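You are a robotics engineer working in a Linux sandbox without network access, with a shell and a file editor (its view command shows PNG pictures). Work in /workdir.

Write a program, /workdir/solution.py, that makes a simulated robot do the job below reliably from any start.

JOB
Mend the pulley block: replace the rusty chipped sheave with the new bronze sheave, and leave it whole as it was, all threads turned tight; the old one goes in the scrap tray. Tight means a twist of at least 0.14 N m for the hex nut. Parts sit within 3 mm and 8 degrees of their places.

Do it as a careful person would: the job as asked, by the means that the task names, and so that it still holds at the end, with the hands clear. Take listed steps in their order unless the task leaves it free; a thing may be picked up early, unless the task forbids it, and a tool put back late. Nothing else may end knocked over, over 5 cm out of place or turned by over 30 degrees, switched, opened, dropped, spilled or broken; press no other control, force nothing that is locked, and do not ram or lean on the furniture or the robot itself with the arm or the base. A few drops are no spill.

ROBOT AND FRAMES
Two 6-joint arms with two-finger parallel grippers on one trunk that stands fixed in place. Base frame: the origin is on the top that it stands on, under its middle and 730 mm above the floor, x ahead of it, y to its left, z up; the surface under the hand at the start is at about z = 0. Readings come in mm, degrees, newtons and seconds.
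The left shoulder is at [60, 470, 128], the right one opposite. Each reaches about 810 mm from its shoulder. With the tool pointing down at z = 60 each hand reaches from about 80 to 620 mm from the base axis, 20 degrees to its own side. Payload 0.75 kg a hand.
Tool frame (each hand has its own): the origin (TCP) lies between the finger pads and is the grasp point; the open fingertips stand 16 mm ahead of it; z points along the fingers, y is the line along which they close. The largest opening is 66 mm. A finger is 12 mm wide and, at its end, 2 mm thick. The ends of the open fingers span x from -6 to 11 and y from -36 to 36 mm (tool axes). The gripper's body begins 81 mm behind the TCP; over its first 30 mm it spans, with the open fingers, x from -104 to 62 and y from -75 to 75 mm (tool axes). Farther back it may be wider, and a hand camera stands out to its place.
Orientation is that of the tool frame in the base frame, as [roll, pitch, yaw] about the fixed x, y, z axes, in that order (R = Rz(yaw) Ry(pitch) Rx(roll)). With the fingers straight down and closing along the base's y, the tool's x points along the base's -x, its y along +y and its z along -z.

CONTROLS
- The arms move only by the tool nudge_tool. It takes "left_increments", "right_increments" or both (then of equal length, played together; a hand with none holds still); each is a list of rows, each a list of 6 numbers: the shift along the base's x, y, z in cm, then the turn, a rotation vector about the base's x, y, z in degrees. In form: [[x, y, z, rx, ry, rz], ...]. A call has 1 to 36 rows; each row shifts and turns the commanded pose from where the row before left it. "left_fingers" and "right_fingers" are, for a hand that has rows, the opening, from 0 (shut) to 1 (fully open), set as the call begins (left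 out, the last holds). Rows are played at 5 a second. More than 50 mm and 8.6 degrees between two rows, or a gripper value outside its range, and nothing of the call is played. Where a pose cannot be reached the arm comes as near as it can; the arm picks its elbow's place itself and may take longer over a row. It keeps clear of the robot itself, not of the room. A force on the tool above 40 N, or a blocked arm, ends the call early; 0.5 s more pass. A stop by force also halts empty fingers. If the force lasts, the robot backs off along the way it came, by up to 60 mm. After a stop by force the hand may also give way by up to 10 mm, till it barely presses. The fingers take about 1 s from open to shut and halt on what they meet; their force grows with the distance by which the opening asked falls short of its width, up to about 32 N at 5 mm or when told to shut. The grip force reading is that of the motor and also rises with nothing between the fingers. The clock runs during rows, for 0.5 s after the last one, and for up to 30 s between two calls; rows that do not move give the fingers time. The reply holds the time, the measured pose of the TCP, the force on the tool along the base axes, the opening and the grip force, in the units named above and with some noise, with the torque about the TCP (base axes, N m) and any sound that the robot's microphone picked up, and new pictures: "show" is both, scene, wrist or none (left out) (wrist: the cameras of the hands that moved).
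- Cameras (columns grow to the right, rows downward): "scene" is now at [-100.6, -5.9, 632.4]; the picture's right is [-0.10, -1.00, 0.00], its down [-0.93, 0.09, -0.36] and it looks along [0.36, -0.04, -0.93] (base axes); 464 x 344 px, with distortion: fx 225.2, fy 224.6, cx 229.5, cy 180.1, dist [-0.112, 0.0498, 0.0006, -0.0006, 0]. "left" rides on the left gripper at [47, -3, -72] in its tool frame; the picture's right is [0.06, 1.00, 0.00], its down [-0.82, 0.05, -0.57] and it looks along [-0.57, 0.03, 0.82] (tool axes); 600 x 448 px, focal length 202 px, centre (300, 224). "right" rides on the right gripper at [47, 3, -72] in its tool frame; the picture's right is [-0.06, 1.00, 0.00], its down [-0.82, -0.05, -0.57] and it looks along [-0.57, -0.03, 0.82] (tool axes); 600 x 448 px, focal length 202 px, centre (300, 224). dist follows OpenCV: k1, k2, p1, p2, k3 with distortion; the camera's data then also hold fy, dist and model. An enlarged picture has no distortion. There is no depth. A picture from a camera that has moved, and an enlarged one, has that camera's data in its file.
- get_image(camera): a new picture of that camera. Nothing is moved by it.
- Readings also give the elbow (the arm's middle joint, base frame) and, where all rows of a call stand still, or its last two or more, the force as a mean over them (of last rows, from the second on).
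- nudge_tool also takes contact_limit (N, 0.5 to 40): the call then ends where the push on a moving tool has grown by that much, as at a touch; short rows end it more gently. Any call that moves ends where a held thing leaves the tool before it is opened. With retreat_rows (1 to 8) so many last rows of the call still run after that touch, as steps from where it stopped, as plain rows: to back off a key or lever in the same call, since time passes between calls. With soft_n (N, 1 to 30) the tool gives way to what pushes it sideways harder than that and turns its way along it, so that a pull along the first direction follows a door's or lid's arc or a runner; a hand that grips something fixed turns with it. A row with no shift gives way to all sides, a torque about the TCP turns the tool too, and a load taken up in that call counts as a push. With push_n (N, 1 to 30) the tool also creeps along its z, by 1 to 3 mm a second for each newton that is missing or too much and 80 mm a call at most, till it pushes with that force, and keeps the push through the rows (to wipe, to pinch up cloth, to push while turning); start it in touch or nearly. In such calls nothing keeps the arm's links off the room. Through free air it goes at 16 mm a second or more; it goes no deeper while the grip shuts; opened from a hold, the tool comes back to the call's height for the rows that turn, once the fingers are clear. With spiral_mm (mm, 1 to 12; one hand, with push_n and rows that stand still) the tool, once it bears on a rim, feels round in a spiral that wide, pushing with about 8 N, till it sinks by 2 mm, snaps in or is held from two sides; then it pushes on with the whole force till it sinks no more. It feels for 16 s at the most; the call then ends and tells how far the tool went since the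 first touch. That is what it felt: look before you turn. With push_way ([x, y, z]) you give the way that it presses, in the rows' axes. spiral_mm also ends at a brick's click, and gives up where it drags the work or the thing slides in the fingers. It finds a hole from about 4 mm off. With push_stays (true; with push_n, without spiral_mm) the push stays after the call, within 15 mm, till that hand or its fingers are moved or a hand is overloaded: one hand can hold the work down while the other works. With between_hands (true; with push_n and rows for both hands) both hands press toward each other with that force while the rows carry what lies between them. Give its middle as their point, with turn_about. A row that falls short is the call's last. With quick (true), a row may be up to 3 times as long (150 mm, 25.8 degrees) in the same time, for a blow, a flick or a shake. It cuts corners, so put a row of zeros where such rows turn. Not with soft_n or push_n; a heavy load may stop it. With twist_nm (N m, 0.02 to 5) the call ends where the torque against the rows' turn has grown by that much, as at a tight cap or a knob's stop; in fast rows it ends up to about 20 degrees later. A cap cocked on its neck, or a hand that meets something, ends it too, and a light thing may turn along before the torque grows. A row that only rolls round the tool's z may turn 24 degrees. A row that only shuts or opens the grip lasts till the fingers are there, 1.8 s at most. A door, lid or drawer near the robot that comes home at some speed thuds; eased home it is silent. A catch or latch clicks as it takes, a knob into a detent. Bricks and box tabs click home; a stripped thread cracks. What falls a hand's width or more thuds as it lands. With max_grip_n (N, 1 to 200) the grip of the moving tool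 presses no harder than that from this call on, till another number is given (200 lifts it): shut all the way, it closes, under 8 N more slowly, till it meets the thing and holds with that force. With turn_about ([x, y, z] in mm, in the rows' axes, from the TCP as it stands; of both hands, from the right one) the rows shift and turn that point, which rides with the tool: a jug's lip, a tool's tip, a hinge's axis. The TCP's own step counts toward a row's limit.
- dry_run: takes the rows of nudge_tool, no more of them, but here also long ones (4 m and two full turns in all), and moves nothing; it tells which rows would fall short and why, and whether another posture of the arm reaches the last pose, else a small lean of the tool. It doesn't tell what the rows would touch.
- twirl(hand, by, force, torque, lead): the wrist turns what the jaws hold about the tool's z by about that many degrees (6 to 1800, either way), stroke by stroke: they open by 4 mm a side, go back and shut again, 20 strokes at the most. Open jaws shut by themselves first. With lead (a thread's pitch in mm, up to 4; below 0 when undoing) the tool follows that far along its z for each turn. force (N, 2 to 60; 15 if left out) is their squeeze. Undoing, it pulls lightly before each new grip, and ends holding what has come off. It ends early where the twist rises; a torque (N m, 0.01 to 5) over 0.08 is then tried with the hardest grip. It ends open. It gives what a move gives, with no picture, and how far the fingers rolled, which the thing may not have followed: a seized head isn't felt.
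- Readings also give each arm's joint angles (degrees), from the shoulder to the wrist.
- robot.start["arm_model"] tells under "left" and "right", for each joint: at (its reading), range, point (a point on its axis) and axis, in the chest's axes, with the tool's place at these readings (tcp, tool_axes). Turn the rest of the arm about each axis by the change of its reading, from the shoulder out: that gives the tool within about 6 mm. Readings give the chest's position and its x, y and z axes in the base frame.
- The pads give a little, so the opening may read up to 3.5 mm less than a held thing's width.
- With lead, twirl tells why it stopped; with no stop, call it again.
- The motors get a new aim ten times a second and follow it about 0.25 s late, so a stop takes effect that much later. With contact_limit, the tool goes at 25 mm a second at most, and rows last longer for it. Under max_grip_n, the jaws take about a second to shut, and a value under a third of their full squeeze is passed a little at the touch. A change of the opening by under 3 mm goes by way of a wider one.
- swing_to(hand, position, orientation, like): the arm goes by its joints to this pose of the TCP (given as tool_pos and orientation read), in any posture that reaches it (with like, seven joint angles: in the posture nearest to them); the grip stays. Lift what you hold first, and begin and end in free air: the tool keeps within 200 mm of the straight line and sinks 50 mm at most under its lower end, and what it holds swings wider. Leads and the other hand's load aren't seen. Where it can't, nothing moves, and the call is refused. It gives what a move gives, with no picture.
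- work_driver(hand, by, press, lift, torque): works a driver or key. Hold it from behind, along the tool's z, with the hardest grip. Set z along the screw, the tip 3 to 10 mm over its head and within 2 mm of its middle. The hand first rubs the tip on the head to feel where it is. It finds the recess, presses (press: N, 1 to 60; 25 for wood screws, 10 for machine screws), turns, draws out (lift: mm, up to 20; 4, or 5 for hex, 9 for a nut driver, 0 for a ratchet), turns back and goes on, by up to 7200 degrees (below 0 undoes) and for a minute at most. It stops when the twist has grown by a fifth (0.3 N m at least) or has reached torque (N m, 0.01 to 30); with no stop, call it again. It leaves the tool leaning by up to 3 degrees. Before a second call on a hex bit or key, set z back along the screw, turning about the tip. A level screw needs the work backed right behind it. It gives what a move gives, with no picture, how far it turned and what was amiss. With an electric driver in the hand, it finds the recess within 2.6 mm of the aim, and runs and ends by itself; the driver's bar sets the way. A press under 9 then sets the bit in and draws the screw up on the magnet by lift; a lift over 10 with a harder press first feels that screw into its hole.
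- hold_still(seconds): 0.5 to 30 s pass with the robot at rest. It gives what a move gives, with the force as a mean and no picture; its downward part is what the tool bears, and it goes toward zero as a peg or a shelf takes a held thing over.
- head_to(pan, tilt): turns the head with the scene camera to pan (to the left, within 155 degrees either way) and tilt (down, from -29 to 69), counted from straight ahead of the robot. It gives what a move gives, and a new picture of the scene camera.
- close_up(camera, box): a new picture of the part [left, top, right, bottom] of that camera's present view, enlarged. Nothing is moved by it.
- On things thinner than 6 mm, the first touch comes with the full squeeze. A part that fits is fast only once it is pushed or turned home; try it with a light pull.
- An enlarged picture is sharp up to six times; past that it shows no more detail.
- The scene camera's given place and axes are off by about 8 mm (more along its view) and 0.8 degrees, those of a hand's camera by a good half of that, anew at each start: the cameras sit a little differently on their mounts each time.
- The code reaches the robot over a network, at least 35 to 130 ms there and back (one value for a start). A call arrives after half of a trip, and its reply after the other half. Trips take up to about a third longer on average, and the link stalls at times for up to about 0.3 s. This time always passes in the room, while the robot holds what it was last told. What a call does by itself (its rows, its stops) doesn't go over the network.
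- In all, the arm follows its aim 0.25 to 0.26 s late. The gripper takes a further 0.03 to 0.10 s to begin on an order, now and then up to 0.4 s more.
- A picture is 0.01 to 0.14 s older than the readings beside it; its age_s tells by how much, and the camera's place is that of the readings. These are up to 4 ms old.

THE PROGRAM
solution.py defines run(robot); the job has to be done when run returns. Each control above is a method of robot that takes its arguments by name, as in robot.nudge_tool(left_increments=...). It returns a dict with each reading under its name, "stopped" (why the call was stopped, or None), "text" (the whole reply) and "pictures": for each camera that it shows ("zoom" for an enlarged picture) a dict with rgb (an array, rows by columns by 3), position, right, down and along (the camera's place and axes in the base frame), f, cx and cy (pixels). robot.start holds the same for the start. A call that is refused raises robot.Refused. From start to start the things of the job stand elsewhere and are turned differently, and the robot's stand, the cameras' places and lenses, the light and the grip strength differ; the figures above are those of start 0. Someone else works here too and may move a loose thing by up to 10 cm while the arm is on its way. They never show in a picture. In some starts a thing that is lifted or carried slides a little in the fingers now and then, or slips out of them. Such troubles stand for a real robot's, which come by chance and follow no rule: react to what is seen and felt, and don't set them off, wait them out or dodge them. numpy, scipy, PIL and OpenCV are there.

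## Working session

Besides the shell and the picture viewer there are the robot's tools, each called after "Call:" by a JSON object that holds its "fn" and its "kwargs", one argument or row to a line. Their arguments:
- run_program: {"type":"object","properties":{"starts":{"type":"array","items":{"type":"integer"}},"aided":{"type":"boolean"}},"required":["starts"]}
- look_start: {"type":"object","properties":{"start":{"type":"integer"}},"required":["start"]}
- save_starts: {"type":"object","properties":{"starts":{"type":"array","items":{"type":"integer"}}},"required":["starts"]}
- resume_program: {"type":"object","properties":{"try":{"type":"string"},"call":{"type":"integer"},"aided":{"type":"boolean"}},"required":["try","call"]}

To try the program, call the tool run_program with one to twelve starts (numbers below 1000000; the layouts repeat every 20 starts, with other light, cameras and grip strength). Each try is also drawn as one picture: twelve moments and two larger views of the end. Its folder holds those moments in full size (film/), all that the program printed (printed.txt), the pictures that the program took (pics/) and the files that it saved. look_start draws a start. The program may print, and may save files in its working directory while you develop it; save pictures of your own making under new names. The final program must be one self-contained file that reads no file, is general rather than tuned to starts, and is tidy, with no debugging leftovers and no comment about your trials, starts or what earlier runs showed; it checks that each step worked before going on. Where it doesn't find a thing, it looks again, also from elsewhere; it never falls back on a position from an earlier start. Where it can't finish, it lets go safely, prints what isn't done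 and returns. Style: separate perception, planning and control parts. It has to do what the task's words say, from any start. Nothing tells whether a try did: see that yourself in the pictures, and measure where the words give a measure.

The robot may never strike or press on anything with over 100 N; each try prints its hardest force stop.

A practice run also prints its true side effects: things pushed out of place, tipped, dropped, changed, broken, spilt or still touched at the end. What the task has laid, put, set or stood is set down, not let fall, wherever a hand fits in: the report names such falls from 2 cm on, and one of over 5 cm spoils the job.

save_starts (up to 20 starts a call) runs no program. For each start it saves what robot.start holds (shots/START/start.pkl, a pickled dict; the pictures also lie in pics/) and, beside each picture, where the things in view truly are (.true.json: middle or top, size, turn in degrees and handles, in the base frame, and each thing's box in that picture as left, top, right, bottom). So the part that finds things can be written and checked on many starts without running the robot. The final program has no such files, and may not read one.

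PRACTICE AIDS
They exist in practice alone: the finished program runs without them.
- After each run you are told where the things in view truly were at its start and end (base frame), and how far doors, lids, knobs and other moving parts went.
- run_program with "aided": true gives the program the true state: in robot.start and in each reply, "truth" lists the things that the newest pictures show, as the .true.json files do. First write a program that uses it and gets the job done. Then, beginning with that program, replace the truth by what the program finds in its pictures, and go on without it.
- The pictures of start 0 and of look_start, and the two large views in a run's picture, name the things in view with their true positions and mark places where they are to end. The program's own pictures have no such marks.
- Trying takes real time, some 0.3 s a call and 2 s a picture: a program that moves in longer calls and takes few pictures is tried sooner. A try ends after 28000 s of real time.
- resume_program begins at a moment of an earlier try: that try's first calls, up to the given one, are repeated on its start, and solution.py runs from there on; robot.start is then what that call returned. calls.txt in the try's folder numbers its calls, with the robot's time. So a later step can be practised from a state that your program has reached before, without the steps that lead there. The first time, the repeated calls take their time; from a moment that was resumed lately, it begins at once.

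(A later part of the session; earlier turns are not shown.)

```bash
cd /workdir; cat src/22_shapes.py src/24_handcam.py src/30_arm.py
```

```text
# ---- The parts. Each has its origin in the middle of its underside, with z up. ----

CHEEK_CORNERS = np.array([(66, -13), (66, 13), (30, 29), (-30, 29), (-66, 13), (-66, -13), (-30, -29), (30, -29)], float)
STRAP_CORNERS = np.array([(62, -12), (62, 12), (-62, 12), (-62, -12)], float)
CHEEK_SEAT, PLATE, CHEEK_HEIGHT = 28.5, 5.0, 12.0
STUD_X, STUD_TOP, STUD_TIP_RADIUS = 46.0, 50.8, 3.3
PIN_TOP, PIN_TIP_RADIUS = 40.8, 4.95
NUT_FLATS, NUT_HEIGHT, NUT_BORE = 13.0, 6.5, 4.0
NUT_SEAT = CHEEK_SEAT + CHEEK_HEIGHT
FINGERTIP = 16.0
TIP_NEAR, TIP_FAR = 8.3, -1.5  # the fingertips' span along the tool's x


def sides(corners, eye):
    """Each side of a convex polygon, and how far the eye stands out beyond it."""
    for a, b in zip(corners, np.roll(corners, -1, axis=0)):
        outward = np.array([b[1] - a[1], a[0] - b[0]]) / np.linalg.norm(b - a)
        yield a, b, (eye[:2] - a) @ outward


def closed_block_outline(eye):
    outline = Outline()
    for a, b, beyond in sides(CHEEK_CORNERS, eye):
        if beyond < 0:
            outline.line((*a, CHEEK_SEAT + PLATE), (*b, CHEEK_SEAT + PLATE), "red", 1)
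        else:
            outline.line((*a, 1.5), (*b, 1.5), "red", 1, slack=0.1 + 2.0 * beyond / eye[2])
    for a, b, beyond in sides(STRAP_CORNERS, eye):
        outline.line((*a, NUT_SEAT), (*b, NUT_SEAT), "red", -1, slack=0.05 if beyond < 0 else 0.3)
    outline.circle((0, 0, PIN_TOP), PIN_TIP_RADIUS, "grey", 1)
    for end in (-1, 1):
        outline.circle((end * STUD_X, 0, STUD_TOP), STUD_TIP_RADIUS, "grey", 0, count=12, slack=0.1)
    return outline


def nut_outline(eye):
    outline = Outline()
    angles = np.arange(6) * 60 * DEG
    corners = NUT_FLATS / np.sqrt(3) * np.c_[np.cos(angles), np.sin(angles)]
    for a, b, beyond in sides(corners, eye):
        outline.line((*a, NUT_HEIGHT), (*b, NUT_HEIGHT), "grey", 0, step=0.7, trim=0.8)
        if beyond > 0.1 * eye[2]:
            outline.line((*a, 0), (*b, 0), "grey", 0, step=1.4, trim=0.8, slack=0.15)
    return outline


def finger_corners(opening, side, outer=26.0, inner=40.0):
    """A finger's silhouette in the tool's frame: down its outer edge, across its tip, up its inner edge."""
    y = opening / 2 - 0.13
    back, near, far = np.array([(TIP_NEAR, y + 2.0, FINGERTIP), (TIP_NEAR, y, FINGERTIP), (TIP_FAR, y, FINGERTIP)])
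    corners = [back + outer * np.array([0.204, 0.433, -1]), back, near, far, far + inner * np.array([-0.36, 0.101, -1])]
    return np.array(corners) * (1, side, 1)


def fingers_outline(opening):
    outline = Outline()
    for side in (1, -1):
        corners = finger_corners(opening, side)
        for first in (0, 2, 3):
            outline.line(*corners[first:first + 2][::side], "grey", -1, step=0.7 if first == 2 else 1.2, slack=0.0)
    return outline


class HandCamera:
    """Finds parts relative to one hand, and learns from them how far the arm's readings are off."""

    ERROR_PRIOR = np.r_[np.array([1.5, 2.0, 3.0, 3.0, 3.0, 3.0]) * DEG, [3.0] * 3]
    ERROR_PLAY = np.r_[np.array([0.03, 0.03, 0.05, 0.1, 0.1, 0.1]) * DEG, [0.2] * 3]

    def __init__(self, link, arm):
        self.link, self.arm = link, arm
        self.whole = View(link.readings["pictures"][arm.side])
        self.stated_mount = inverse(arm.tool) @ self.whole.camera
        self.mount = self.stated_mount
        self.covariance = np.diag(self.ERROR_PRIOR ** 2)
        self.last_angles = arm.angles
        self.fit_mount(self.whole, offset_grid(9, 0.75, heights=np.arange(-14, 14.1, 2)))

    def fit_mount(self, view, offsets):
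        """Finds where the camera truly sits on the hand, from the outline of the fingers."""
        outline = fingers_outline(self.arm.opening)
        stated = inverse(self.stated_mount)
        offset, _ = best_placement(view, outline, inverse(self.mount), offsets, 1.2)
        start = difference(inverse(self.mount) @ offset, stated)
        fit = Fit(view, lambda eye: outline, lambda values: displaced(stated, values),
                  np.diag(np.r_[3, 3, 5, [0.3 * DEG] * 3] ** 2), start, (2.5, 1.5, 1.0, 0.5, 0.5))
        if fit.share > 0.7:
            self.mount = inverse(fit.relative)
        return fit.share > 0.7

    def calibrate(self):
        points = apply(self.arm.tool, fingers_outline(self.arm.opening).points)
        return self.fit_mount(self.look_at(points, hide_fingers=False), offset_grid(2, 0.5, heights=np.arange(-3, 3.1)))

    def look_at(self, points, hide_fingers=True):
        """An enlarged picture that holds these points of the base frame."""
        camera = self.arm.tool @ self.mount
        pixels = self.whole.pixels(apply(inverse(camera), points))
        low = np.clip(pixels.min(0) - 6, 0, self.whole.size - 60)
        high = np.clip(pixels.max(0) + 6, low + 60, self.whole.size)
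        reply = self.link.call("close_up", camera=self.arm.side, box=[int(v) for v in (*low, *high)])
        view = View(reply["pictures"]["zoom"])
        view.camera = camera
        if hide_fingers:
            self.hide_fingers(view)
        return view

    def hide_fingers(self, view):
        for side in (1, -1):
            edge = view.pixels(apply(inverse(self.mount), finger_corners(self.arm.opening, side, 30.0, 75.0)))
            far = side * 10 * view.focal[0]
            view.hide(np.vstack([edge, edge[-1] + (0, abs(far)), edge[0] + (far, -0.08 * abs(far))]))

    def locate(self, view, shape, guess, doubt=5.0, yaw_doubt=3 * DEG, least=(40, 0.55)):
        """Pose of a part that lies level near guess, or None. Also corrects the arm's errors."""
        arm, angles = self.arm, self.arm.angles
        moved = np.abs(angles - self.last_angles)[:5].max()
        covariance = self.covariance + np.diag((self.ERROR_PLAY * (1 + min(4.0, moved / (8 * DEG)))) ** 2)
        jacobian = np.c_[arm.chain.forward(angles)[1], np.eye(6, 3)]
        height_doubt = np.sqrt(jacobian[2] @ covariance @ jacobian[2])
        relative = inverse(arm.tool @ self.mount) @ guess
        found = coarse_search(view, shape, relative, doubt, yaw_doubt, 2 * height_doubt)
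        start = guess @ level(found[:2, 3], heading(found))
        sink = -found[2, 3] * covariance @ jacobian[:3].T @ np.linalg.inv(jacobian[:3] @ covariance @ jacobian[:3].T)[2]

        def part(values):
            return start @ level(values[9:11], values[11])

        def place(values):
            return inverse(arm.tool_at(angles, arm.errors + values[:9]) @ self.mount) @ part(values)

        prior = np.diag(np.r_[np.zeros(9), 30.0, 30.0, 20 * DEG] ** 2)
        prior[:9, :9] = covariance
        spans = (4.0, 3.0, 2.0) * bool(height_doubt > 3) + (1.5, 1.0, 0.6, 0.6)
        fit = Fit(view, shape, place, prior, np.r_[sink, 0, 0, 0], spans)
        if fit.matches < least[0] or fit.share < least[1]:
            return None
        arm.errors = arm.errors + fit.values[:9]
        self.covariance, self.last_angles = fit.covariance[:9, :9], angles
        view.camera = arm.tool @ self.mount
        return part(fit.values)


def coarse_search(view, shape, relative, doubt, yaw_doubt, height_doubt=0.0, finest=0.8):
    """The offset, in a part's own frame, that best lays its outline on the picture; searched from coarse to fine."""
    found = np.eye(4)
    while True:
        outline = shape(inverse(relative @ found)[:3, 3])
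        step = max(finest, doubt / 7)
        yaw_step = min(8 * DEG, 1.5 * step / np.linalg.norm(outline.points[:, :2], axis=1).max())
        yaws = np.arange(-round(yaw_doubt / yaw_step), round(yaw_doubt / yaw_step) + 1) * yaw_step
        heights = np.arange(-int(height_doubt / step / 3), int(height_doubt / step / 3) + 1) * step * 3
        found = found @ best_placement(view, outline, relative @ found, offset_grid(doubt, step, yaws, heights), step)[0]
        if step <= finest:
            return found
        doubt, yaw_doubt, height_doubt = 2 * step, min(yaw_doubt, 1.5 * yaw_step), min(height_doubt, 4 * step)


def box_around(frame, half_x, half_y, top):
    return apply(frame, [(x, y, z) for x in (-half_x, half_x) for y in (-half_y, half_y) for z in (0, top)])


# ======================================================================================
# Control: one arm with soft, sticky joints and readings that are a little off
# ======================================================================================

FULL_OPENING = 66.0
STILL = [0.0] * 6


class Trouble(Exception):
    """A step of the job did not work."""


class Link:
    """The robot, and its newest readings."""

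    def __init__(self, robot):
        self.robot, self.readings = robot, robot.start

    def call(self, control, **arguments):
        reply = getattr(self.robot, control)(**arguments)
        if "clock" in reply:
            self.readings = reply
        return reply


class Arm:
    """Moves one tool to true poses. The errors of its readings are kept up to date by its HandCamera."""

    SAG = np.array([0, 0.003, 0.0012, 0, 0, 0]) * DEG  # per mm of the tool's lever about the joint
    GIVE = np.array([0, 0.00035, 0.0002, 0, 0, 0]) * DEG  # the same, per newton of load
    BAND = np.array([0.12, 0.35, 0.25, 0.17, 0.28, 0.15]) * DEG
    SCATTER = np.array([0.09, 0.15, 0.18, 0.13, 0.15, 0.15]) * DEG
    RUN_UP = np.array([0.4, 0.5, 0.6, 0.6, 0.6, 0.6]) * DEG

    def __init__(self, link, side):
        self.link, self.side = link, side
        self.chain = Chain(link.readings, side)
        self.errors = np.zeros(9)  # of the six joints' readings, and of the shoulder's place
        self.load = 0.0  # weight in the hand, N
        self.extra_sag = np.zeros(6)
        self.command = None  # the joint command in force, where it is known

    def reading(self, name):
        return np.array(self.link.readings[f"{self.side}_{name}"], float)

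    @property
    def opening(self):
        return float(self.reading("gripper_width"))

    @property
    def angles(self):
        """Joint readings, refined by the finer reading of the tool's pose."""
        coarse = self.reading("joint angles")[JOINTS] * DEG
        rotation = Rotation.from_euler("xyz", self.reading("orientation"), degrees=True).as_matrix()
        frame, jacobian = self.chain.forward(coarse)
        weights = np.r_[[1 / 0.1] * 3, [1 / (0.05 * DEG)] * 3]
        system = np.vstack([jacobian * weights[:, None], np.eye(6) / (0.04 * DEG)])
        misses = np.r_[difference(pose(self.reading("tool_pos"), rotation), frame) * weights, np.zeros(6)]
        return coarse + np.linalg.lstsq(system, misses, rcond=None)[0]

    def tool_at(self, angles, errors):
        return pose(errors[6:]) @ self.chain.forward(angles + errors[:6])[0]

    @property
    def tool(self):
        """Best knowledge of the tool's true pose."""
        return self.tool_at(self.angles, self.errors)

    def angles_for(self, target):
        """Joint readings that put the tool truly at target, or None where it is out of reach."""
        angles = self.chain.solve(pose(-self.errors[6:]) @ target, self.seed(target))
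        if angles is None:
            return None
        angles -= self.errors[:6]
        angles[5] = wrap(angles[5])
        margin = np.array([3, 3, 6, 3, 3, 2]) * DEG
        within = (angles > self.chain.limits[:, 0] + margin) & (angles < self.chain.limits[:, 1] - margin)
        return angles if within.all() else None

    def seed(self, target):
        """An elbow-up posture that faces target with the tool's x heading as target's does."""
        reach = target[:3, 3] - self.chain.shoulder
        rest = self.chain.tool[:3, 3] - self.chain.shoulder
        swing = wrap(np.arctan2(reach[1], reach[0]) - np.arctan2(rest[1], rest[0]))
        angles = np.array([self.chain.rest[0] + swing * self.chain.axes[0, 2], 20 * DEG, 80 * DEG, 0, 80 * DEG, 0])
        frame, jacobian = self.chain.forward(angles)
        angles[5] = wrap(heading(target) - heading(frame)) * np.sign(jacobian[5, 5])
        return angles

    def nudge(self, rows, **options):
        if "opening" in options:
            options[f"{self.side}_fingers"] = float(np.clip(options.pop("opening") / FULL_OPENING, 0, 1))
        return self.link.call("nudge_tool", **{f"{self.side}_increments": [list(map(float, row)) for row in rows]},
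                              **options)

    def path_to(self, target, step):
        """Joint readings along the straight way to target, a row apart."""
        first, last, start = self.angles, self.angles_for(target), self.tool
        if last is None:
            raise Trouble(f"the {self.side} arm cannot reach {np.round(target[:3, 3])}")
        unrolled = self.tool_at(np.r_[last[:5], first[5]], self.errors)
        way = difference(unrolled, start)
        turn = np.linalg.norm(way[3:]) + abs(last[5] - first[5])
        count = int(np.ceil(max(np.linalg.norm(way[:3]) / step, turn / (7.5 * DEG), 1e-3)))
        path = [first]
        for share in np.arange(1, count) / count:
            guess = first + share * (last - first)
            between = pose(-self.errors[6:]) @ displaced(start, share * way)
            angles = self.chain.solve(between, np.r_[guess[:5], first[5]] + self.errors[:6])
            path.append(guess if angles is None else np.r_[(angles - self.errors[:6])[:5], guess[5]])
        return np.array(path + [last])

    def rows_through(self, commands):
        frames = [self.chain.forward(command)[0] for command in commands]
        rows = []
        for before, after in zip(frames, frames[1:]):
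            row = difference(after, before) / np.r_[[10.0] * 3, [DEG] * 3]
            parts = int(max(np.linalg.norm(row[:3]) / 4.9, np.linalg.norm(row[3:]) / 8.5)) + 1
            rows += [row / parts] * parts
        return rows

    def sag(self, angles):
        """How far beyond each joint its command must lie to just bear the weight."""
        levers = self.chain.forward(angles)[1][2]
        return levers * (self.SAG + self.load * self.GIVE) + self.extra_sag

    def band(self, angles):
        """How far each joint stops short of its command by friction."""
        return self.BAND + 0.53 * self.SAG * np.abs(self.chain.forward(angles)[1][2])

    def synchronise(self):
        """Gives the arm a known command where it stands. Only in free air."""
        angles = self.angles
        command = angles + self.sag(angles)
        frame = self.chain.forward(command)[0]
        self.link.call("swing_to", hand=self.side, position=frame[:3, 3].tolist(),
                       orientation=Rotation.from_matrix(frame[:3, :3]).as_euler("xyz", degrees=True).tolist(),
                       like=self.reading("joint angles").tolist())
        self.command = command

    def play(self, aims, **options):
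        """Sends the joints' aims (sag not included), a row apart. Tells whether all rows were played."""
        commands = [aim + self.sag(aim) for aim in aims]
        rows = self.rows_through([self.command] + commands)
        for first in range(0, len(rows), 36):
            reply = self.nudge(rows[first:first + 36], **options)
            if reply["stopped"] or "out of reach" in reply["text"]:
                self.command = self.angles
                return False
        self.command = commands[-1]
        return True

    def move(self, target, step=35.0, **options):
        """Goes straight to target, leading each joint by its friction. Tells whether it got there unstopped."""
        path = self.path_to(target, step)
        ahead = np.array([path[min(row + 2, len(path) - 1)] - path[max(row - 1, 0)] for row in range(len(path))])
        senses = np.sign(ahead) * (np.ptp(path, axis=0) > 0.08 * DEG)
        aims = [angles + sense * self.band(angles) for angles, sense in zip(path, senses)]
        return self.play(aims + [aims[-1], path[-1]], **options)

    def trim(self, target, tolerance):
        """One fine step toward target, by those few joints that promise the best result.

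        A stuck joint cannot creep, so each of them backs off a little and slides up to its place.
        """
        angles = self.angles
        miss = difference(target, self.tool) / tolerance
        jacobian = self.chain.forward(angles)[1] / tolerance[:, None]
        best = np.inf, None
        for choice in range(1, 64):
            used = (choice >> np.arange(6)) & 1 == 1
            change = np.zeros(6)
            change[used] = np.linalg.lstsq(jacobian[:, used], miss, rcond=None)[0]
            cost = ((miss - jacobian @ change) ** 2).sum() + 0.4 * ((jacobian * self.SCATTER)[:, used] ** 2).sum()
            best = min(best, (cost, change), key=lambda pair: pair[0])
        change = best[1]
        sense = np.where(np.abs(change) > self.RUN_UP, np.sign(change), change != 0)
        goal, lead = angles + change, sense * self.band(angles)
        run_up = np.where(np.abs(change) > self.RUN_UP, angles + lead, goal - sense * 1.6 * self.RUN_UP - lead)
        return self.play([run_up, run_up, goal + lead - sense * self.RUN_UP, goal + lead, goal + lead, goal])

    def settle(self, target, across=0.5, along=1.0, lean=0.8 * DEG, tries=6):
        """Trims until the tool is this near to target."""
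        tolerance = np.array([across, across, along, lean, lean, lean])
        for _ in range(tries):
            miss = difference(target, self.tool) / tolerance
            if max(np.hypot(*miss[:2]), abs(miss[2]), np.hypot(*miss[3:5]), abs(miss[5])) < 1:
                return True
            self.trim(target, tolerance)
        return False

    def roll(self, turn, step=23.5 * DEG, lead_in=(), **options):
        """Turns the last joint alone."""
        count = int(np.ceil(abs(turn) / step))
        row = np.r_[0, 0, 0, self.chain.forward(self.command)[1][3:, 5] * turn / count / DEG]
        reply = self.nudge([*lead_in] + [row] * count, **options)
        if reply["stopped"]:
            self.command = self.angles
        else:
            self.command[5] += turn
        return not reply["stopped"]

    def set_fingers(self, opening, **options):
        self.nudge([STILL], opening=opening, **options)
        return self.opening
```

```bash
cd /workdir; cat dev/ex6.py dev/log.py dev/dbg.py dev/rl.py mont.py tab.py; python3 tab.py
```

```text
def run(robot):
    link=Link(robot)
    T={t['name']:t for t in robot.start['truth']}['upper cheek']; B=level(T['centre'],T['yaw']*DEG)
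    L=Arm(link,'left'); A=Arm(link,'right'); cam=HandCamera(link,A)
    L.synchronise(); A.synchronise()
    L.move(pointing_down((300,400),250,np.pi))
    yaw=heading(B)
    A.move(pointing_down(B[:3,3],110,yaw))
    print(cam.calibrate(), cam.mount[:3,3])
    v=cam.look_at(box_around(B,85,50,50))
    B=cam.locate(v,closed_block_outline,B,25,9*DEG); print(B[:3,3],heading(B)/DEG,A.errors[:6]/DEG,A.errors[6:])
    S=B@level((STUD_X,0),0,NUT_SEAT)
    # choose yaw such that j6 is ~ +140
    q=A.angles_for(pointing_down(S[:3,3],70,yaw)); yaw-=140*DEG-q[5]
    for h in (15,0.8):
        tgt=pointing_down(S[:3,3],NUT_SEAT+FINGERTIP+h,yaw)
        A.move(tgt,opening=30,step=35 if h>5 else 5); A.settle(tgt,0.4,0.6)
        v=cam.look_at(box_around(B,72,35,50))
        B=cam.locate(v,closed_block_outline,B); print(B[:3,3],heading(B)/DEG,A.errors[:6]/DEG,A.errors[6:])
        S=B@level((STUD_X,0),0,NUT_SEAT)
        v=cam.look_at(box_around(S,14,14,10)); rel=inverse(v.camera)@S
        f=coarse_search(v,nut_outline,rel,1.0,30*DEG,finest=0.4)
        fit=Fit(v,nut_outline,lambda x:rel@level(x[:2],x[2]),np.diag([1,1,1.]),[f[0,3],f[1,3],heading(f)],(0.8,0.5,0.3))
        S=S@level(fit.values[:2],fit.values[2])
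        print('nut',fit.values[:2],fit.values[2]/DEG,'in tool',(inverse(A.tool)@S)[:3,3])
        yaw+=wrap(heading(S)-yaw,60*DEG)
    def tr(): return [(t['name'][:4],t['centre'],t['yaw'],t['tilt']) for t in link.call('get_image',camera='right')['truth'] if t['name'] in('hex nut','hook block')]
    A.set_fingers(21)
    for k in range(13):
        tgt=pointing_down(S[:3,3],NUT_SEAT+FINGERTIP+0.8+min(10.5,k*1.25*300/360),yaw)
        A.settle(tgt,0.8,1.0)
        w=A.set_fingers(0); p=A.tool[:3,3]
        A.roll(-300*DEG)
        print(k,w,p,'->',A.opening,A.tool[:3,3],A.angles/DEG,A.reading('wrist_force'),A.reading('wrist_torque'),link.readings['clock'])
        A.set_fingers(21)
        A.roll(300*DEG)
        print('   ',A.tool[:3,3],tr())
        cam.look_at(box_around(S,14,14,20))

class Logged:
    """development only: writes every call and reply to log.jsonl"""
    def __init__(self, robot):
        import json
        self._r=robot; self.start=robot.start; self.Refused=robot.Refused; self._n=0; self._p=0
        self._f=open('log.jsonl','w'); self._w('start',{},robot.start)
    def _w(self,name,kw,r):
        import json
        d={k:v for k,v in r.items() if k!='pictures'}
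        pics=list((r.get('pictures') or {}).keys())
        if pics and name!='start': self._p+=1
        self._f.write(json.dumps(dict(n=self._n,call=name,kw=kw,pic=self._p if pics else None,pics=pics,r=d),default=lambda o:o.tolist())+'\n'); self._f.flush()
    def note(self,**kw):
        import json
        self._f.write(json.dumps(dict(n=self._n,call='note',kw=kw,pic=None,pics=[],r={}),default=lambda o:o.tolist())+'\n'); self._f.flush()
    def __getattr__(self,name):
        fn=getattr(self._r,name)
        def call(**kw):
            self._n+=1
            r=fn(**kw); self._w(name,kw,r); return r
        return call

# ---------- development only ----------
import time as _time
_T0=_time.process_time()
_fit_init=Fit.__init__
_N=[0]; _ROBOT=[None]
def _dbg_fit(self,view,shape,place,prior,start,spans):
    _fit_init(self,view,shape,place,prior,start,spans)
    im=view.rgb[:,:,::-1].astype(np.uint8).copy()
    px=self.outline.in_view(view,self.relative)[0]; sh=view.shows(px)
    for q,m,s in zip(px,self.met,sh):
        if abs(q).max()<5000: cv2.circle(im,(int(q[0]*16),int(q[1]*16)),14,(0,255,0) if m else (255,0,255) if s else (255,128,0),-1,cv2.LINE_AA,4)
    n=_ROBOT[0]._n if _ROBOT[0] else 0
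    cv2.putText(im,f"{self.matches} {self.share:.2f}",(3,40),0,0.7,(0,255,255),2)
    _N[0]+=1; cv2.imwrite(f"fit_{n:03d}_{_N[0]:03d}.jpg",im,[1,90])
    print(f"   [{n}] fit {getattr(shape,'__name__','?')} n={self.matches} share={self.share:.2f}")
Fit.__init__=_dbg_fit
_move=Arm.move
def _dbg_move(self,target,*a,**k):
    ok=_move(self,target,*a,**k); d=difference(self.tool,target)
    print(f"   [{_ROBOT[0]._n}] {self.side[0]} move to {np.round(target[:3,3],1)} err {np.round(d[:3],1)} {np.round(d[3:]/DEG,1)} F {self.reading('wrist_force')} w {self.opening}",'' if ok else 'STOP')
    return ok
Arm.move=_dbg_move
_trim=Arm.trim
def _dbg_trim(self,target,*a,**k):
    q=self.angles; ok=_trim(self,target,*a,**k); d=difference(self.tool,target)
    print(f"   [{_ROBOT[0]._n}] {self.side[0]} trim err {np.round(d[:3],1)} {np.round(d[3:]/DEG,1)} dq {np.round((self.angles-q)/DEG,1)}",'' if ok else 'STOP')
    return ok
Arm.trim=_dbg_trim
_call=Link.call
def _dbg_call(self,control,**k):
    r=_call(self,control,**k)
    extra=[l for l in r['text'].split('\n') if not l.startswith(('left_','right_','clock','chest','head pan')) and 'joints allow' not in l and 'of its own' not in l]
    if extra or r.get('stopped'): print(f"   [{_ROBOT[0]._n}] {control} t={r.get('clock')}:",' | '.join(extra),'| stopped:',r.get('stopped'))
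    return r
Link.call=_dbg_call
_run=run
def run(robot):
    np.set_printoptions(precision=2,suppress=True,linewidth=200)
    _ROBOT[0]=Logged(robot)
    import sys,io,contextlib,traceback
    with open('out.txt','w') as f, contextlib.redirect_stdout(f):
        try: _run(_ROBOT[0])
        except Exception: traceback.print_exc(file=f)
        print('cpu',round(_time.process_time()-_T0,1))
    print(''.join(l for l in open('out.txt') if not l.startswith('   ['))[-500:])
import json,numpy as np,cv2,glob,os
def load(run):
    f=glob.glob(f'/workdir/runs/{run}/**/log.jsonl',recursive=True)[0]
    return [json.loads(l) for l in open(f)]
def pic(run,n,name='zoom'):
    b=f'/workdir/runs/{run}/pics/{n:03d}_{name}'
    d=json.load(open(b+'.json'))
    d={k:(np.array(v) if isinstance(v,list) else v) for k,v in d.items()}
    d['rgb']=cv2.imread(b+'.png')[:,:,::-1].copy()
    return d
import sys,cv2,numpy as np,os
def mont(files,out,cols=3,w=600,h=448,label=True):
    ims=[]
    for f in files:
        im=cv2.imread(f) if isinstance(f,str) else f
        im=cv2.resize(im,(w,h),interpolation=cv2.INTER_AREA if im.shape[1]>w else cv2.INTER_CUBIC)
        if label and isinstance(f,str): cv2.putText(im,os.path.basename(f)[:-4],(3,14),0,0.5,(0,255,0),1)
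        ims.append(im)
    while len(ims)%cols: ims.append(np.zeros_like(ims[0]))
    cv2.imwrite(out,np.vstack([np.hstack(ims[i:i+cols]) for i in range(0,len(ims),cols)]))
if __name__=='__main__':
    cols=int(sys.argv[1]); w=int(sys.argv[2])
    mont(sys.argv[3:],'/workdir/v/m.png',cols,w,w*448//600)
import json,pickle
for s in range(20):
    T={}
    for c in ['scene','left','right']:
        for t in json.load(open(f'shots/{s}/pics/000_{c}.true.json'))['things']:
            T[t['name']]=t
    d=pickle.load(open(f'shots/{s}/start.pkl','rb'))
    print(s, d['left_tool_pos'], d['right_tool_pos'], d['head pan, tilt'], d['chest position'])
    for n,t in T.items():
        print('   ',n, t.get('centre',t.get('top')), t['size'], t['yaw'], t.get('foot_top_z'))
0 [289.6, 205.4, 302.0] [350.6, -50.8, 217.0] [-5.6, 68.8] [-0.1, -0.0, 127.8]
    hook block [125.0, 39.0, 26.0] [225.0, 78.0, 51.0] -77.0 [0.0, 51.0]
    new bronze sheave [305.0, -16.0, 10.0] [56.0, 56.0, 20.0] -66.0 [0.0, 20.0]
    upper cheek [112.0, 84.0, 35.0] [132.0, 58.0, 12.0] -77.0 [28.0, 41.0]
    scrap [190.0, -181.0, 4.0] [104.0, 114.0] -59.0 None
    pulley block leaflet [552.0, 92.0, 133.0] [420.0, 193.0, 265.0] -89.0 [0.0, 265.0]
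    scrap tray [190.0, -181.0, 13.0] [110.0, 120.0, 26.0] -59.0 [0.0, 26.0]
    spanner [336.0, 217.0, 4.0] [174.0, 30.0, 9.0] -6.0 [-2.0, 9.0]
1 [278.0, 84.2, 278.1] [313.5, -165.6, 260.0] [-0.6, 63.9] [0.1, -0.0, 127.9]
    hook block [324.0, -54.0, 26.0] [225.0, 78.0, 51.0] -117.0 [0.0, 51.0]
    new bronze sheave [199.0, 251.0, 10.0] [56.0, 56.0, 20.0] 140.0 [0.0, 20.0]
    upper cheek [344.0, -11.0, 35.0] [132.0, 58.0, 12.0] -117.0 [28.0, 41.0]
    hex nut [323.0, -52.0, 44.0] [13.0, 15.0, 6.0] -117.0 [40.0, 47.0]
    rusty chipped sheave [344.0, -12.0, 17.0] [56.0, 56.0, 20.0] -117.0 [7.0, 27.0]
    scrap [115.0, -251.0, 4.0] [104.0, 114.0] -52.0 None
    spanner [300.0, 147.0, 4.0] [174.0, 30.0, 9.0] 0.0 [-2.0, 9.0]
    scrap tray [115.0, -251.0, 13.0] [110.0, 120.0, 26.0] -52.0 [0.0, 26.0]
    pulley block leaflet [610.0, -55.0, 133.0] [420.0, 193.0, 265.0] -98.0 [0.0, 265.0]
2 [345.1, 80.4, 217.6] [325.2, -141.2, 266.4] [-4.2, 63.1] [-0.2, 0.1, 128.0]
    hook block [328.0, -68.0, 26.0] [225.0, 78.0, 51.0] -128.0 [0.0, 51.0]
    new bronze sheave [106.0, 302.0, 10.0] [56.0, 56.0, 20.0] -116.0 [0.0, 20.0]
    upper cheek [355.0, -30.0, 35.0] [132.0, 58.0, 12.0] -128.0 [28.0, 41.0]
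    hex nut [326.0, -66.0, 44.0] [13.0, 15.0, 6.0] -128.0 [40.0, 47.0]
    rusty chipped sheave [355.0, -30.0, 17.0] [56.0, 56.0, 20.0] -128.0 [7.0, 27.0]
    scrap [211.0, -272.0, 4.0] [104.0, 114.0] -104.0 None
    spanner [261.0, 132.0, 4.0] [174.0, 30.0, 9.0] 35.0 [-2.0, 9.0]
    scrap tray [211.0, -272.0, 13.0] [110.0, 120.0, 26.0] -104.0 [0.0, 26.0]
    pulley block leaflet [611.0, -107.0, 133.0] [420.0, 193.0, 265.0] -108.0 [0.0, 265.0]
3 [345.9, 77.5, 217.6] [286.7, -208.6, 294.8] [13.8, 63.6] [0.0, 0.1, 128.2]
    hook block [218.0, -81.0, 26.0] [225.0, 78.0, 51.0] -92.0 [0.0, 51.0]
    new bronze sheave [270.0, 229.0, 10.0] [56.0, 56.0, 20.0] -125.0 [0.0, 20.0]
    upper cheek [218.0, -35.0, 35.0] [132.0, 58.0, 12.0] -92.0 [28.0, 41.0]
    hex nut [216.0, -81.0, 44.0] [13.0, 15.0, 6.0] -92.0 [40.0, 47.0]
    rusty chipped sheave [218.0, -35.0, 17.0] [56.0, 56.0, 20.0] -92.0 [7.0, 27.0]
    scrap [355.0, -228.0, 4.0] [104.0, 114.0] -82.0 None
    spanner [340.0, 72.0, 4.0] [174.0, 30.0, 9.0] 5.0 [-2.0, 9.0]
    scrap tray [355.0, -228.0, 13.0] [110.0, 120.0, 26.0] -82.0 [0.0, 26.0]
    pulley block leaflet [576.0, -107.0, 133.0] [420.0, 193.0, 265.0] -81.0 [0.0, 265.0]
4 [343.9, 83.7, 217.6] [313.9, -164.4, 263.8] [-3.0, 63.1] [-0.1, -0.1, 128.0]
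    hook block [223.0, -68.0, 26.0] [225.0, 78.0, 51.0] -54.0 [0.0, 51.0]
    new bronze sheave [196.0, 257.0, 10.0] [56.0, 56.0, 20.0] -131.0 [0.0, 20.0]
    upper cheek [195.0, -31.0, 35.0] [132.0, 58.0, 12.0] -54.0 [28.0, 41.0]
    hex nut [222.0, -68.0, 44.0] [13.0, 15.0, 6.0] -54.0 [40.0, 47.0]
    scrap [194.0, -282.0, 4.0] [104.0, 114.0] -74.0 None
    pulley block leaflet [489.0, 10.0, 133.0] [420.0, 193.0, 265.0] -92.0 [0.0, 265.0]
    spanner [262.0, 127.0, 4.0] [174.0, 30.0, 9.0] 7.0 [-2.0, 9.0]
    scrap tray [194.0, -282.0, 13.0] [110.0, 120.0, 26.0] -74.0 [0.0, 26.0]
5 [297.4, 294.4, 325.3] [290.1, -3.8, 216.5] [4.0, 61.7] [0.1, 0.1, 127.9]
    hook block [173.0, 77.0, 26.0] [225.0, 78.0, 51.0] -87.0 [0.0, 51.0]
    new bronze sheave [320.0, 94.0, 10.0] [56.0, 56.0, 20.0] 106.0 [0.0, 20.0]
    upper cheek [169.0, 123.0, 35.0] [132.0, 58.0, 12.0] -87.0 [28.0, 41.0]
    rusty chipped sheave [169.0, 123.0, 17.0] [56.0, 56.0, 20.0] -87.0 [7.0, 27.0]
    scrap [339.0, -123.0, 4.0] [104.0, 114.0] -124.0 None
    scrap tray [339.0, -123.0, 13.0] [110.0, 120.0, 26.0] -124.0 [0.0, 26.0]
    spanner [315.0, 274.0, 4.0] [174.0, 30.0, 9.0] -4.0 [-2.0, 9.0]
    pulley block leaflet [671.0, 131.0, 133.0] [420.0, 193.0, 265.0] -98.0 [0.0, 265.0]
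6 [323.5, 145.5, 254.7] [341.7, -93.7, 217.5] [3.2, 61.4] [-0.0, -0.0, 127.9]
    hook block [253.0, 7.0, 26.0] [225.0, 78.0, 51.0] -148.0 [0.0, 51.0]
    new bronze sheave [186.0, 282.0, 10.0] [56.0, 56.0, 20.0] -28.0 [0.0, 20.0]
    upper cheek [292.0, 33.0, 35.0] [132.0, 58.0, 12.0] -148.0 [28.0, 41.0]
    hex nut [253.0, 9.0, 44.0] [13.0, 15.0, 6.0] -148.0 [40.0, 47.0]
    rusty chipped sheave [292.0, 33.0, 17.0] [56.0, 56.0, 20.0] -148.0 [7.0, 27.0]
    scrap [289.0, -268.0, 4.0] [104.0, 114.0] -105.0 None
    spanner [257.0, 145.0, 4.0] [174.0, 30.0, 9.0] 10.0 [-2.0, 9.0]
    scrap tray [289.0, -268.0, 13.0] [110.0, 120.0, 26.0] -105.0 [0.0, 26.0]
    pulley block leaflet [608.0, -13.0, 133.0] [420.0, 193.0, 265.0] -99.0 [0.0, 265.0]
7 [365.5, 204.3, 218.7] [329.8, -127.9, 218.6] [5.3, 56.2] [-0.0, -0.1, 128.2]
    hook block [383.0, 5.0, 26.0] [225.0, 78.0, 51.0] -57.0 [0.0, 51.0]
    new bronze sheave [244.0, 367.0, 10.0] [56.0, 56.0, 20.0] 128.0 [0.0, 20.0]
    upper cheek [356.0, 43.0, 35.0] [132.0, 58.0, 12.0] -57.0 [28.0, 41.0]
    hex nut [381.0, 4.0, 44.0] [13.0, 15.0, 6.0] -57.0 [40.0, 47.0]
    rusty chipped sheave [356.0, 43.0, 17.0] [56.0, 56.0, 20.0] -57.0 [7.0, 27.0]
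    scrap [239.0, -224.0, 4.0] [104.0, 114.0] -98.0 None
    spanner [303.0, 234.0, 4.0] [174.0, 30.0, 9.0] 38.0 [-2.0, 9.0]
    scrap tray [239.0, -224.0, 13.0] [110.0, 120.0, 26.0] -98.0 [0.0, 26.0]
    pulley block leaflet [650.0, 102.0, 133.0] [420.0, 193.0, 265.0] -86.0 [0.0, 265.0]
8 [340.2, 100.6, 249.0] [364.1, -205.7, 218.7] [-10.9, 58.6] [-0.1, 0.2, 128.0]
    hook block [406.0, -119.0, 26.0] [225.0, 78.0, 51.0] -99.0 [0.0, 51.0]
    new bronze sheave [301.0, 128.0, 10.0] [56.0, 56.0, 20.0] -165.0 [0.0, 20.0]
    upper cheek [411.0, -73.0, 35.0] [132.0, 58.0, 12.0] -99.0 [28.0, 41.0]
    hex nut [404.0, -118.0, 44.0] [13.0, 15.0, 6.0] -99.0 [40.0, 47.0]
    rusty chipped sheave [411.0, -73.0, 17.0] [56.0, 56.0, 20.0] -99.0 [7.0, 27.0]
    scrap [184.0, -128.0, 4.0] [104.0, 114.0] -84.0 None
    spanner [221.0, 39.0, 4.0] [174.0, 30.0, 9.0] -5.0 [-2.0, 9.0]
    scrap tray [184.0, -128.0, 13.0] [110.0, 120.0, 26.0] -84.0 [0.0, 26.0]
    pulley block leaflet [631.0, -243.0, 133.0] [420.0, 193.0, 265.0] -76.0 [0.0, 265.0]
9 [290.1, 13.1, 216.7] [302.6, -288.8, 337.7] [0.5, 62.4] [-0.1, 0.3, 128.0]
    hook block [302.0, -101.0, 26.0] [225.0, 78.0, 51.0] -72.0 [0.0, 51.0]
    new bronze sheave [110.0, 154.0, 10.0] [56.0, 56.0, 20.0] -43.0 [0.0, 20.0]
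    upper cheek [286.0, -57.0, 35.0] [132.0, 58.0, 12.0] -72.0 [28.0, 41.0]
    hex nut [300.0, -101.0, 44.0] [13.0, 15.0, 6.0] -72.0 [40.0, 47.0]
    scrap [242.0, -312.0, 4.0] [104.0, 114.0] -82.0 None
    spanner [258.0, 67.0, 4.0] [174.0, 30.0, 9.0] -6.0 [-2.0, 9.0]
    scrap tray [242.0, -312.0, 13.0] [110.0, 120.0, 26.0] -82.0 [0.0, 26.0]
    pulley block leaflet [582.0, -132.0, 133.0] [420.0, 193.0, 265.0] -75.0 [0.0, 265.0]
10 [435.6, 396.9, 218.8] [288.9, -22.1, 216.2] [-0.1, 58.5] [0.1, -0.1, 128.0]
    hook block [207.0, 92.0, 26.0] [225.0, 78.0, 51.0] -92.0 [0.0, 51.0]
    new bronze sheave [316.0, 58.0, 10.0] [56.0, 56.0, 20.0] -137.0 [0.0, 20.0]
    upper cheek [207.0, 138.0, 35.0] [132.0, 58.0, 12.0] -92.0 [28.0, 41.0]
    hex nut [205.0, 92.0, 44.0] [13.0, 15.0, 6.0] -92.0 [40.0, 47.0]
    scrap [156.0, -143.0, 4.0] [104.0, 114.0] -78.0 None
    spanner [356.0, 254.0, 4.0] [174.0, 30.0, 9.0] -23.0 [-2.0, 9.0]
    scrap tray [156.0, -143.0, 13.0] [110.0, 120.0, 26.0] -78.0 [0.0, 26.0]
    hank of rope [670.0, 530.0, 44.0] [267.0, 87.0, 89.0] -78.0 [0.0, 89.0]
    pulley block leaflet [616.0, 107.0, 133.0] [420.0, 193.0, 265.0] -94.0 [0.0, 265.0]
11 [331.7, 125.4, 242.7] [318.4, -155.8, 275.2] [-11.6, 68.8] [-0.1, -0.1, 127.9]
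    hook block [311.0, -17.0, 26.0] [225.0, 78.0, 51.0] -40.0 [0.0, 51.0]
    new bronze sheave [109.0, 208.0, 10.0] [56.0, 56.0, 20.0] 139.0 [0.0, 20.0]
    upper cheek [274.0, 12.0, 35.0] [132.0, 58.0, 12.0] -40.0 [28.0, 41.0]
    hex nut [309.0, -18.0, 44.0] [13.0, 15.0, 6.0] -40.0 [40.0, 47.0]
    rusty chipped sheave [274.0, 12.0, 17.0] [56.0, 56.0, 20.0] -40.0 [7.0, 27.0]
    scrap [240.0, -238.0, 4.0] [104.0, 114.0] -117.0 None
    spanner [330.0, 195.0, 4.0] [174.0, 30.0, 9.0] 29.0 [-2.0, 9.0]
    scrap tray [240.0, -238.0, 13.0] [110.0, 120.0, 26.0] -117.0 [0.0, 26.0]
    pulley block leaflet [645.0, -64.0, 133.0] [420.0, 193.0, 265.0] -98.0 [0.0, 265.0]
12 [317.9, 156.7, 245.9] [318.5, -155.3, 218.4] [4.4, 67.4] [-0.1, -0.1, 128.0]
    hook block [183.0, -25.0, 26.0] [225.0, 78.0, 51.0] -59.0 [0.0, 51.0]
    new bronze sheave [283.0, 248.0, 10.0] [56.0, 56.0, 20.0] 114.0 [0.0, 20.0]
    upper cheek [157.0, 14.0, 35.0] [132.0, 58.0, 12.0] -59.0 [28.0, 41.0]
    scrap [228.0, -217.0, 4.0] [104.0, 114.0] -88.0 None
    scrap tray [228.0, -217.0, 13.0] [110.0, 120.0, 26.0] -88.0 [0.0, 26.0]
    pulley block leaflet [535.0, -149.0, 133.0] [420.0, 193.0, 265.0] -110.0 [0.0, 265.0]
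    spanner [235.0, 160.0, 4.0] [174.0, 30.0, 9.0] -1.0 [-2.0, 9.0]
13 [347.4, 69.7, 218.1] [295.3, -196.2, 293.1] [-3.3, 62.1] [0.0, -0.1, 128.0]
    hook block [308.0, -81.0, 26.0] [225.0, 78.0, 51.0] -42.0 [0.0, 51.0]
    new bronze sheave [55.0, 229.0, 10.0] [56.0, 56.0, 20.0] 142.0 [0.0, 20.0]
    upper cheek [272.0, -52.0, 35.0] [132.0, 58.0, 12.0] -42.0 [28.0, 41.0]
    hex nut [306.0, -82.0, 44.0] [13.0, 15.0, 6.0] -42.0 [40.0, 47.0]
    rusty chipped sheave [272.0, -52.0, 17.0] [56.0, 56.0, 20.0] -42.0 [7.0, 27.0]
    scrap [318.0, -283.0, 4.0] [104.0, 114.0] -92.0 None
    spanner [359.0, 101.0, 4.0] [174.0, 30.0, 9.0] -9.0 [-2.0, 9.0]
    scrap tray [318.0, -283.0, 13.0] [110.0, 120.0, 26.0] -92.0 [0.0, 26.0]
    pulley block leaflet [617.0, -109.0, 133.0] [420.0, 193.0, 265.0] -99.0 [0.0, 265.0]
14 [395.6, 469.6, 204.3] [303.7, -331.7, 344.5] [-17.1, 65.1] [0.1, -0.1, 128.0]
    hook block [178.0, -184.0, 26.0] [225.0, 78.0, 51.0] -141.0 [0.0, 51.0]
    new bronze sheave [272.0, 158.0, 10.0] [56.0, 56.0, 20.0] -124.0 [0.0, 20.0]
    upper cheek [213.0, -154.0, 35.0] [132.0, 58.0, 12.0] -141.0 [28.0, 41.0]
    hex nut [177.0, -182.0, 44.0] [13.0, 15.0, 6.0] -141.0 [40.0, 47.0]
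    rusty chipped sheave [213.0, -154.0, 17.0] [56.0, 56.0, 20.0] -141.0 [7.0, 27.0]
    scrap [390.0, -168.0, 4.0] [104.0, 114.0] 155.0 None
    scrap tray [390.0, -168.0, 13.0] [110.0, 120.0, 26.0] 155.0 [0.0, 26.0]
    hank of rope [720.0, 330.0, 44.0] [267.0, 87.0, 89.0] -78.0 [0.0, 89.0]
15 [307.7, 176.8, 272.9] [332.6, -121.6, 217.9] [-3.5, 68.8] [-0.1, -0.1, 128.2]
    hook block [173.0, -12.0, 26.0] [225.0, 78.0, 51.0] -59.0 [0.0, 51.0]
    new bronze sheave [100.0, 297.0, 10.0] [56.0, 56.0, 20.0] 7.0 [0.0, 20.0]
    upper cheek [147.0, 27.0, 35.0] [132.0, 58.0, 12.0] -59.0 [28.0, 41.0]
    scrap [241.0, -260.0, 4.0] [104.0, 114.0] -110.0 None
    pulley block leaflet [478.0, -4.0, 133.0] [420.0, 193.0, 265.0] -89.0 [0.0, 265.0]
    scrap tray [241.0, -260.0, 13.0] [110.0, 120.0, 26.0] -110.0 [0.0, 26.0]
    spanner [197.0, 143.0, 4.0] [174.0, 30.0, 9.0] 5.0 [-2.0, 9.0]
16 [310.0, 281.6, 312.9] [289.3, -18.3, 216.6] [3.1, 52.9] [-0.0, -0.0, 128.0]
    hook block [252.0, 43.0, 26.0] [225.0, 78.0, 51.0] -124.0 [0.0, 51.0]
    new bronze sheave [287.0, 393.0, 10.0] [56.0, 56.0, 20.0] -153.0 [0.0, 20.0]
    upper cheek [276.0, 82.0, 35.0] [132.0, 58.0, 12.0] -124.0 [28.0, 41.0]
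    hex nut [250.0, 44.0, 44.0] [13.0, 15.0, 6.0] -124.0 [40.0, 47.0]
    rusty chipped sheave [276.0, 82.0, 17.0] [56.0, 56.0, 20.0] -124.0 [7.0, 27.0]
    scrap [275.0, -199.0, 4.0] [104.0, 114.0] -60.0 None
    scrap tray [275.0, -199.0, 13.0] [110.0, 120.0, 26.0] -60.0 [0.0, 26.0]
    pulley block leaflet [570.0, -79.0, 133.0] [420.0, 193.0, 265.0] -86.0 [0.0, 265.0]
    spanner [278.0, 224.0, 4.0] [174.0, 30.0, 9.0] -15.0 [-2.0, 9.0]
17 [290.0, 8.6, 217.1] [296.9, -295.1, 333.1] [-1.0, 62.2] [0.0, 0.1, 128.1]
    hook block [147.0, -119.0, 26.0] [225.0, 78.0, 51.0] -98.0 [0.0, 51.0]
    new bronze sheave [218.0, 246.0, 10.0] [56.0, 56.0, 20.0] 88.0 [0.0, 20.0]
    upper cheek [152.0, -73.0, 35.0] [132.0, 58.0, 12.0] -98.0 [28.0, 41.0]
    rusty chipped sheave [152.0, -73.0, 17.0] [56.0, 56.0, 20.0] -98.0 [7.0, 27.0]
    scrap [304.0, -258.0, 4.0] [104.0, 114.0] -94.0 None
    spanner [415.0, 25.0, 4.0] [174.0, 30.0, 9.0] -16.0 [-2.0, 9.0]
    scrap tray [304.0, -258.0, 13.0] [110.0, 120.0, 26.0] -94.0 [0.0, 26.0]
    pulley block leaflet [686.0, -100.0, 133.0] [420.0, 193.0, 265.0] -90.0 [0.0, 265.0]
18 [321.7, 150.0, 244.9] [335.9, -112.1, 217.4] [16.4, 61.0] [0.2, -0.1, 128.0]
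    hook block [372.0, -15.0, 26.0] [225.0, 78.0, 51.0] -81.0 [0.0, 51.0]
    new bronze sheave [91.0, 70.0, 10.0] [56.0, 56.0, 20.0] -7.0 [0.0, 20.0]
    upper cheek [363.0, 31.0, 35.0] [132.0, 58.0, 12.0] -81.0 [28.0, 41.0]
    hex nut [370.0, -14.0, 44.0] [13.0, 15.0, 6.0] -81.0 [40.0, 47.0]
    rusty chipped sheave [363.0, 31.0, 17.0] [56.0, 56.0, 20.0] -81.0 [7.0, 27.0]
    scrap [185.0, -58.0, 4.0] [104.0, 114.0] -70.0 None
    spanner [238.0, 228.0, 4.0] [174.0, 30.0, 9.0] -13.0 [-2.0, 9.0]
    scrap tray [185.0, -58.0, 13.0] [110.0, 120.0, 26.0] -70.0 [0.0, 26.0]
    pulley block leaflet [613.0, 56.0, 133.0] [420.0, 193.0, 265.0] -109.0 [0.0, 265.0]
19 [284.1, 61.5, 272.0] [426.2, -323.9, 218.9] [-9.4, 59.4] [-0.1, -0.0, 128.1]
    hook block [308.0, -54.0, 26.0] [225.0, 78.0, 51.0] -52.0 [0.0, 51.0]
    new bronze sheave [95.0, 61.0, 10.0] [56.0, 56.0, 20.0] -60.0 [0.0, 20.0]
    upper cheek [277.0, -18.0, 35.0] [132.0, 58.0, 12.0] -52.0 [28.0, 41.0]
    hex nut [306.0, -55.0, 44.0] [13.0, 15.0, 6.0] -52.0 [40.0, 47.0]
    scrap [280.0, -298.0, 4.0] [104.0, 114.0] -106.0 None
    scrap tray [280.0, -298.0, 13.0] [110.0, 120.0, 26.0] -106.0 [0.0, 26.0]
    spanner [301.0, 91.0, 4.0] [174.0, 30.0, 9.0] -1.0 [-2.0, 9.0]
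    pulley block leaflet [579.0, -14.0, 133.0] [420.0, 193.0, 265.0] -79.0 [0.0, 265.0]
```

```bash
cd /workdir; ls runs runs/*007* | head -40; python3 mont.py 2 900 shots/0/pics/000_scene.png shots/9/pics/000_scene.png shots/14/pics/000_scene.png shots/7/pics/000_scene.png
```

```text
runs:
002_start14
003_start1
003_start9
004_start9
005_start9
006_start17
006_start37
006_start5
006_start7
007_start1
007_start13
007_start9

runs/007_start1:
calls.txt
film
film.png
fit_000_001.jpg
fit_005_002.jpg
fit_006_003.jpg
fit_011_004.jpg
fit_012_005.jpg
fit_016_006.jpg
fit_017_007.jpg
log.jsonl
out.txt
pics
printed.txt
solution.py

runs/007_start13:
calls.txt
film
film.png
fit_000_001.jpg
fit_005_002.jpg
fit_006_003.jpg
fit_014_004.jpg
fit_015_005.jpg
```

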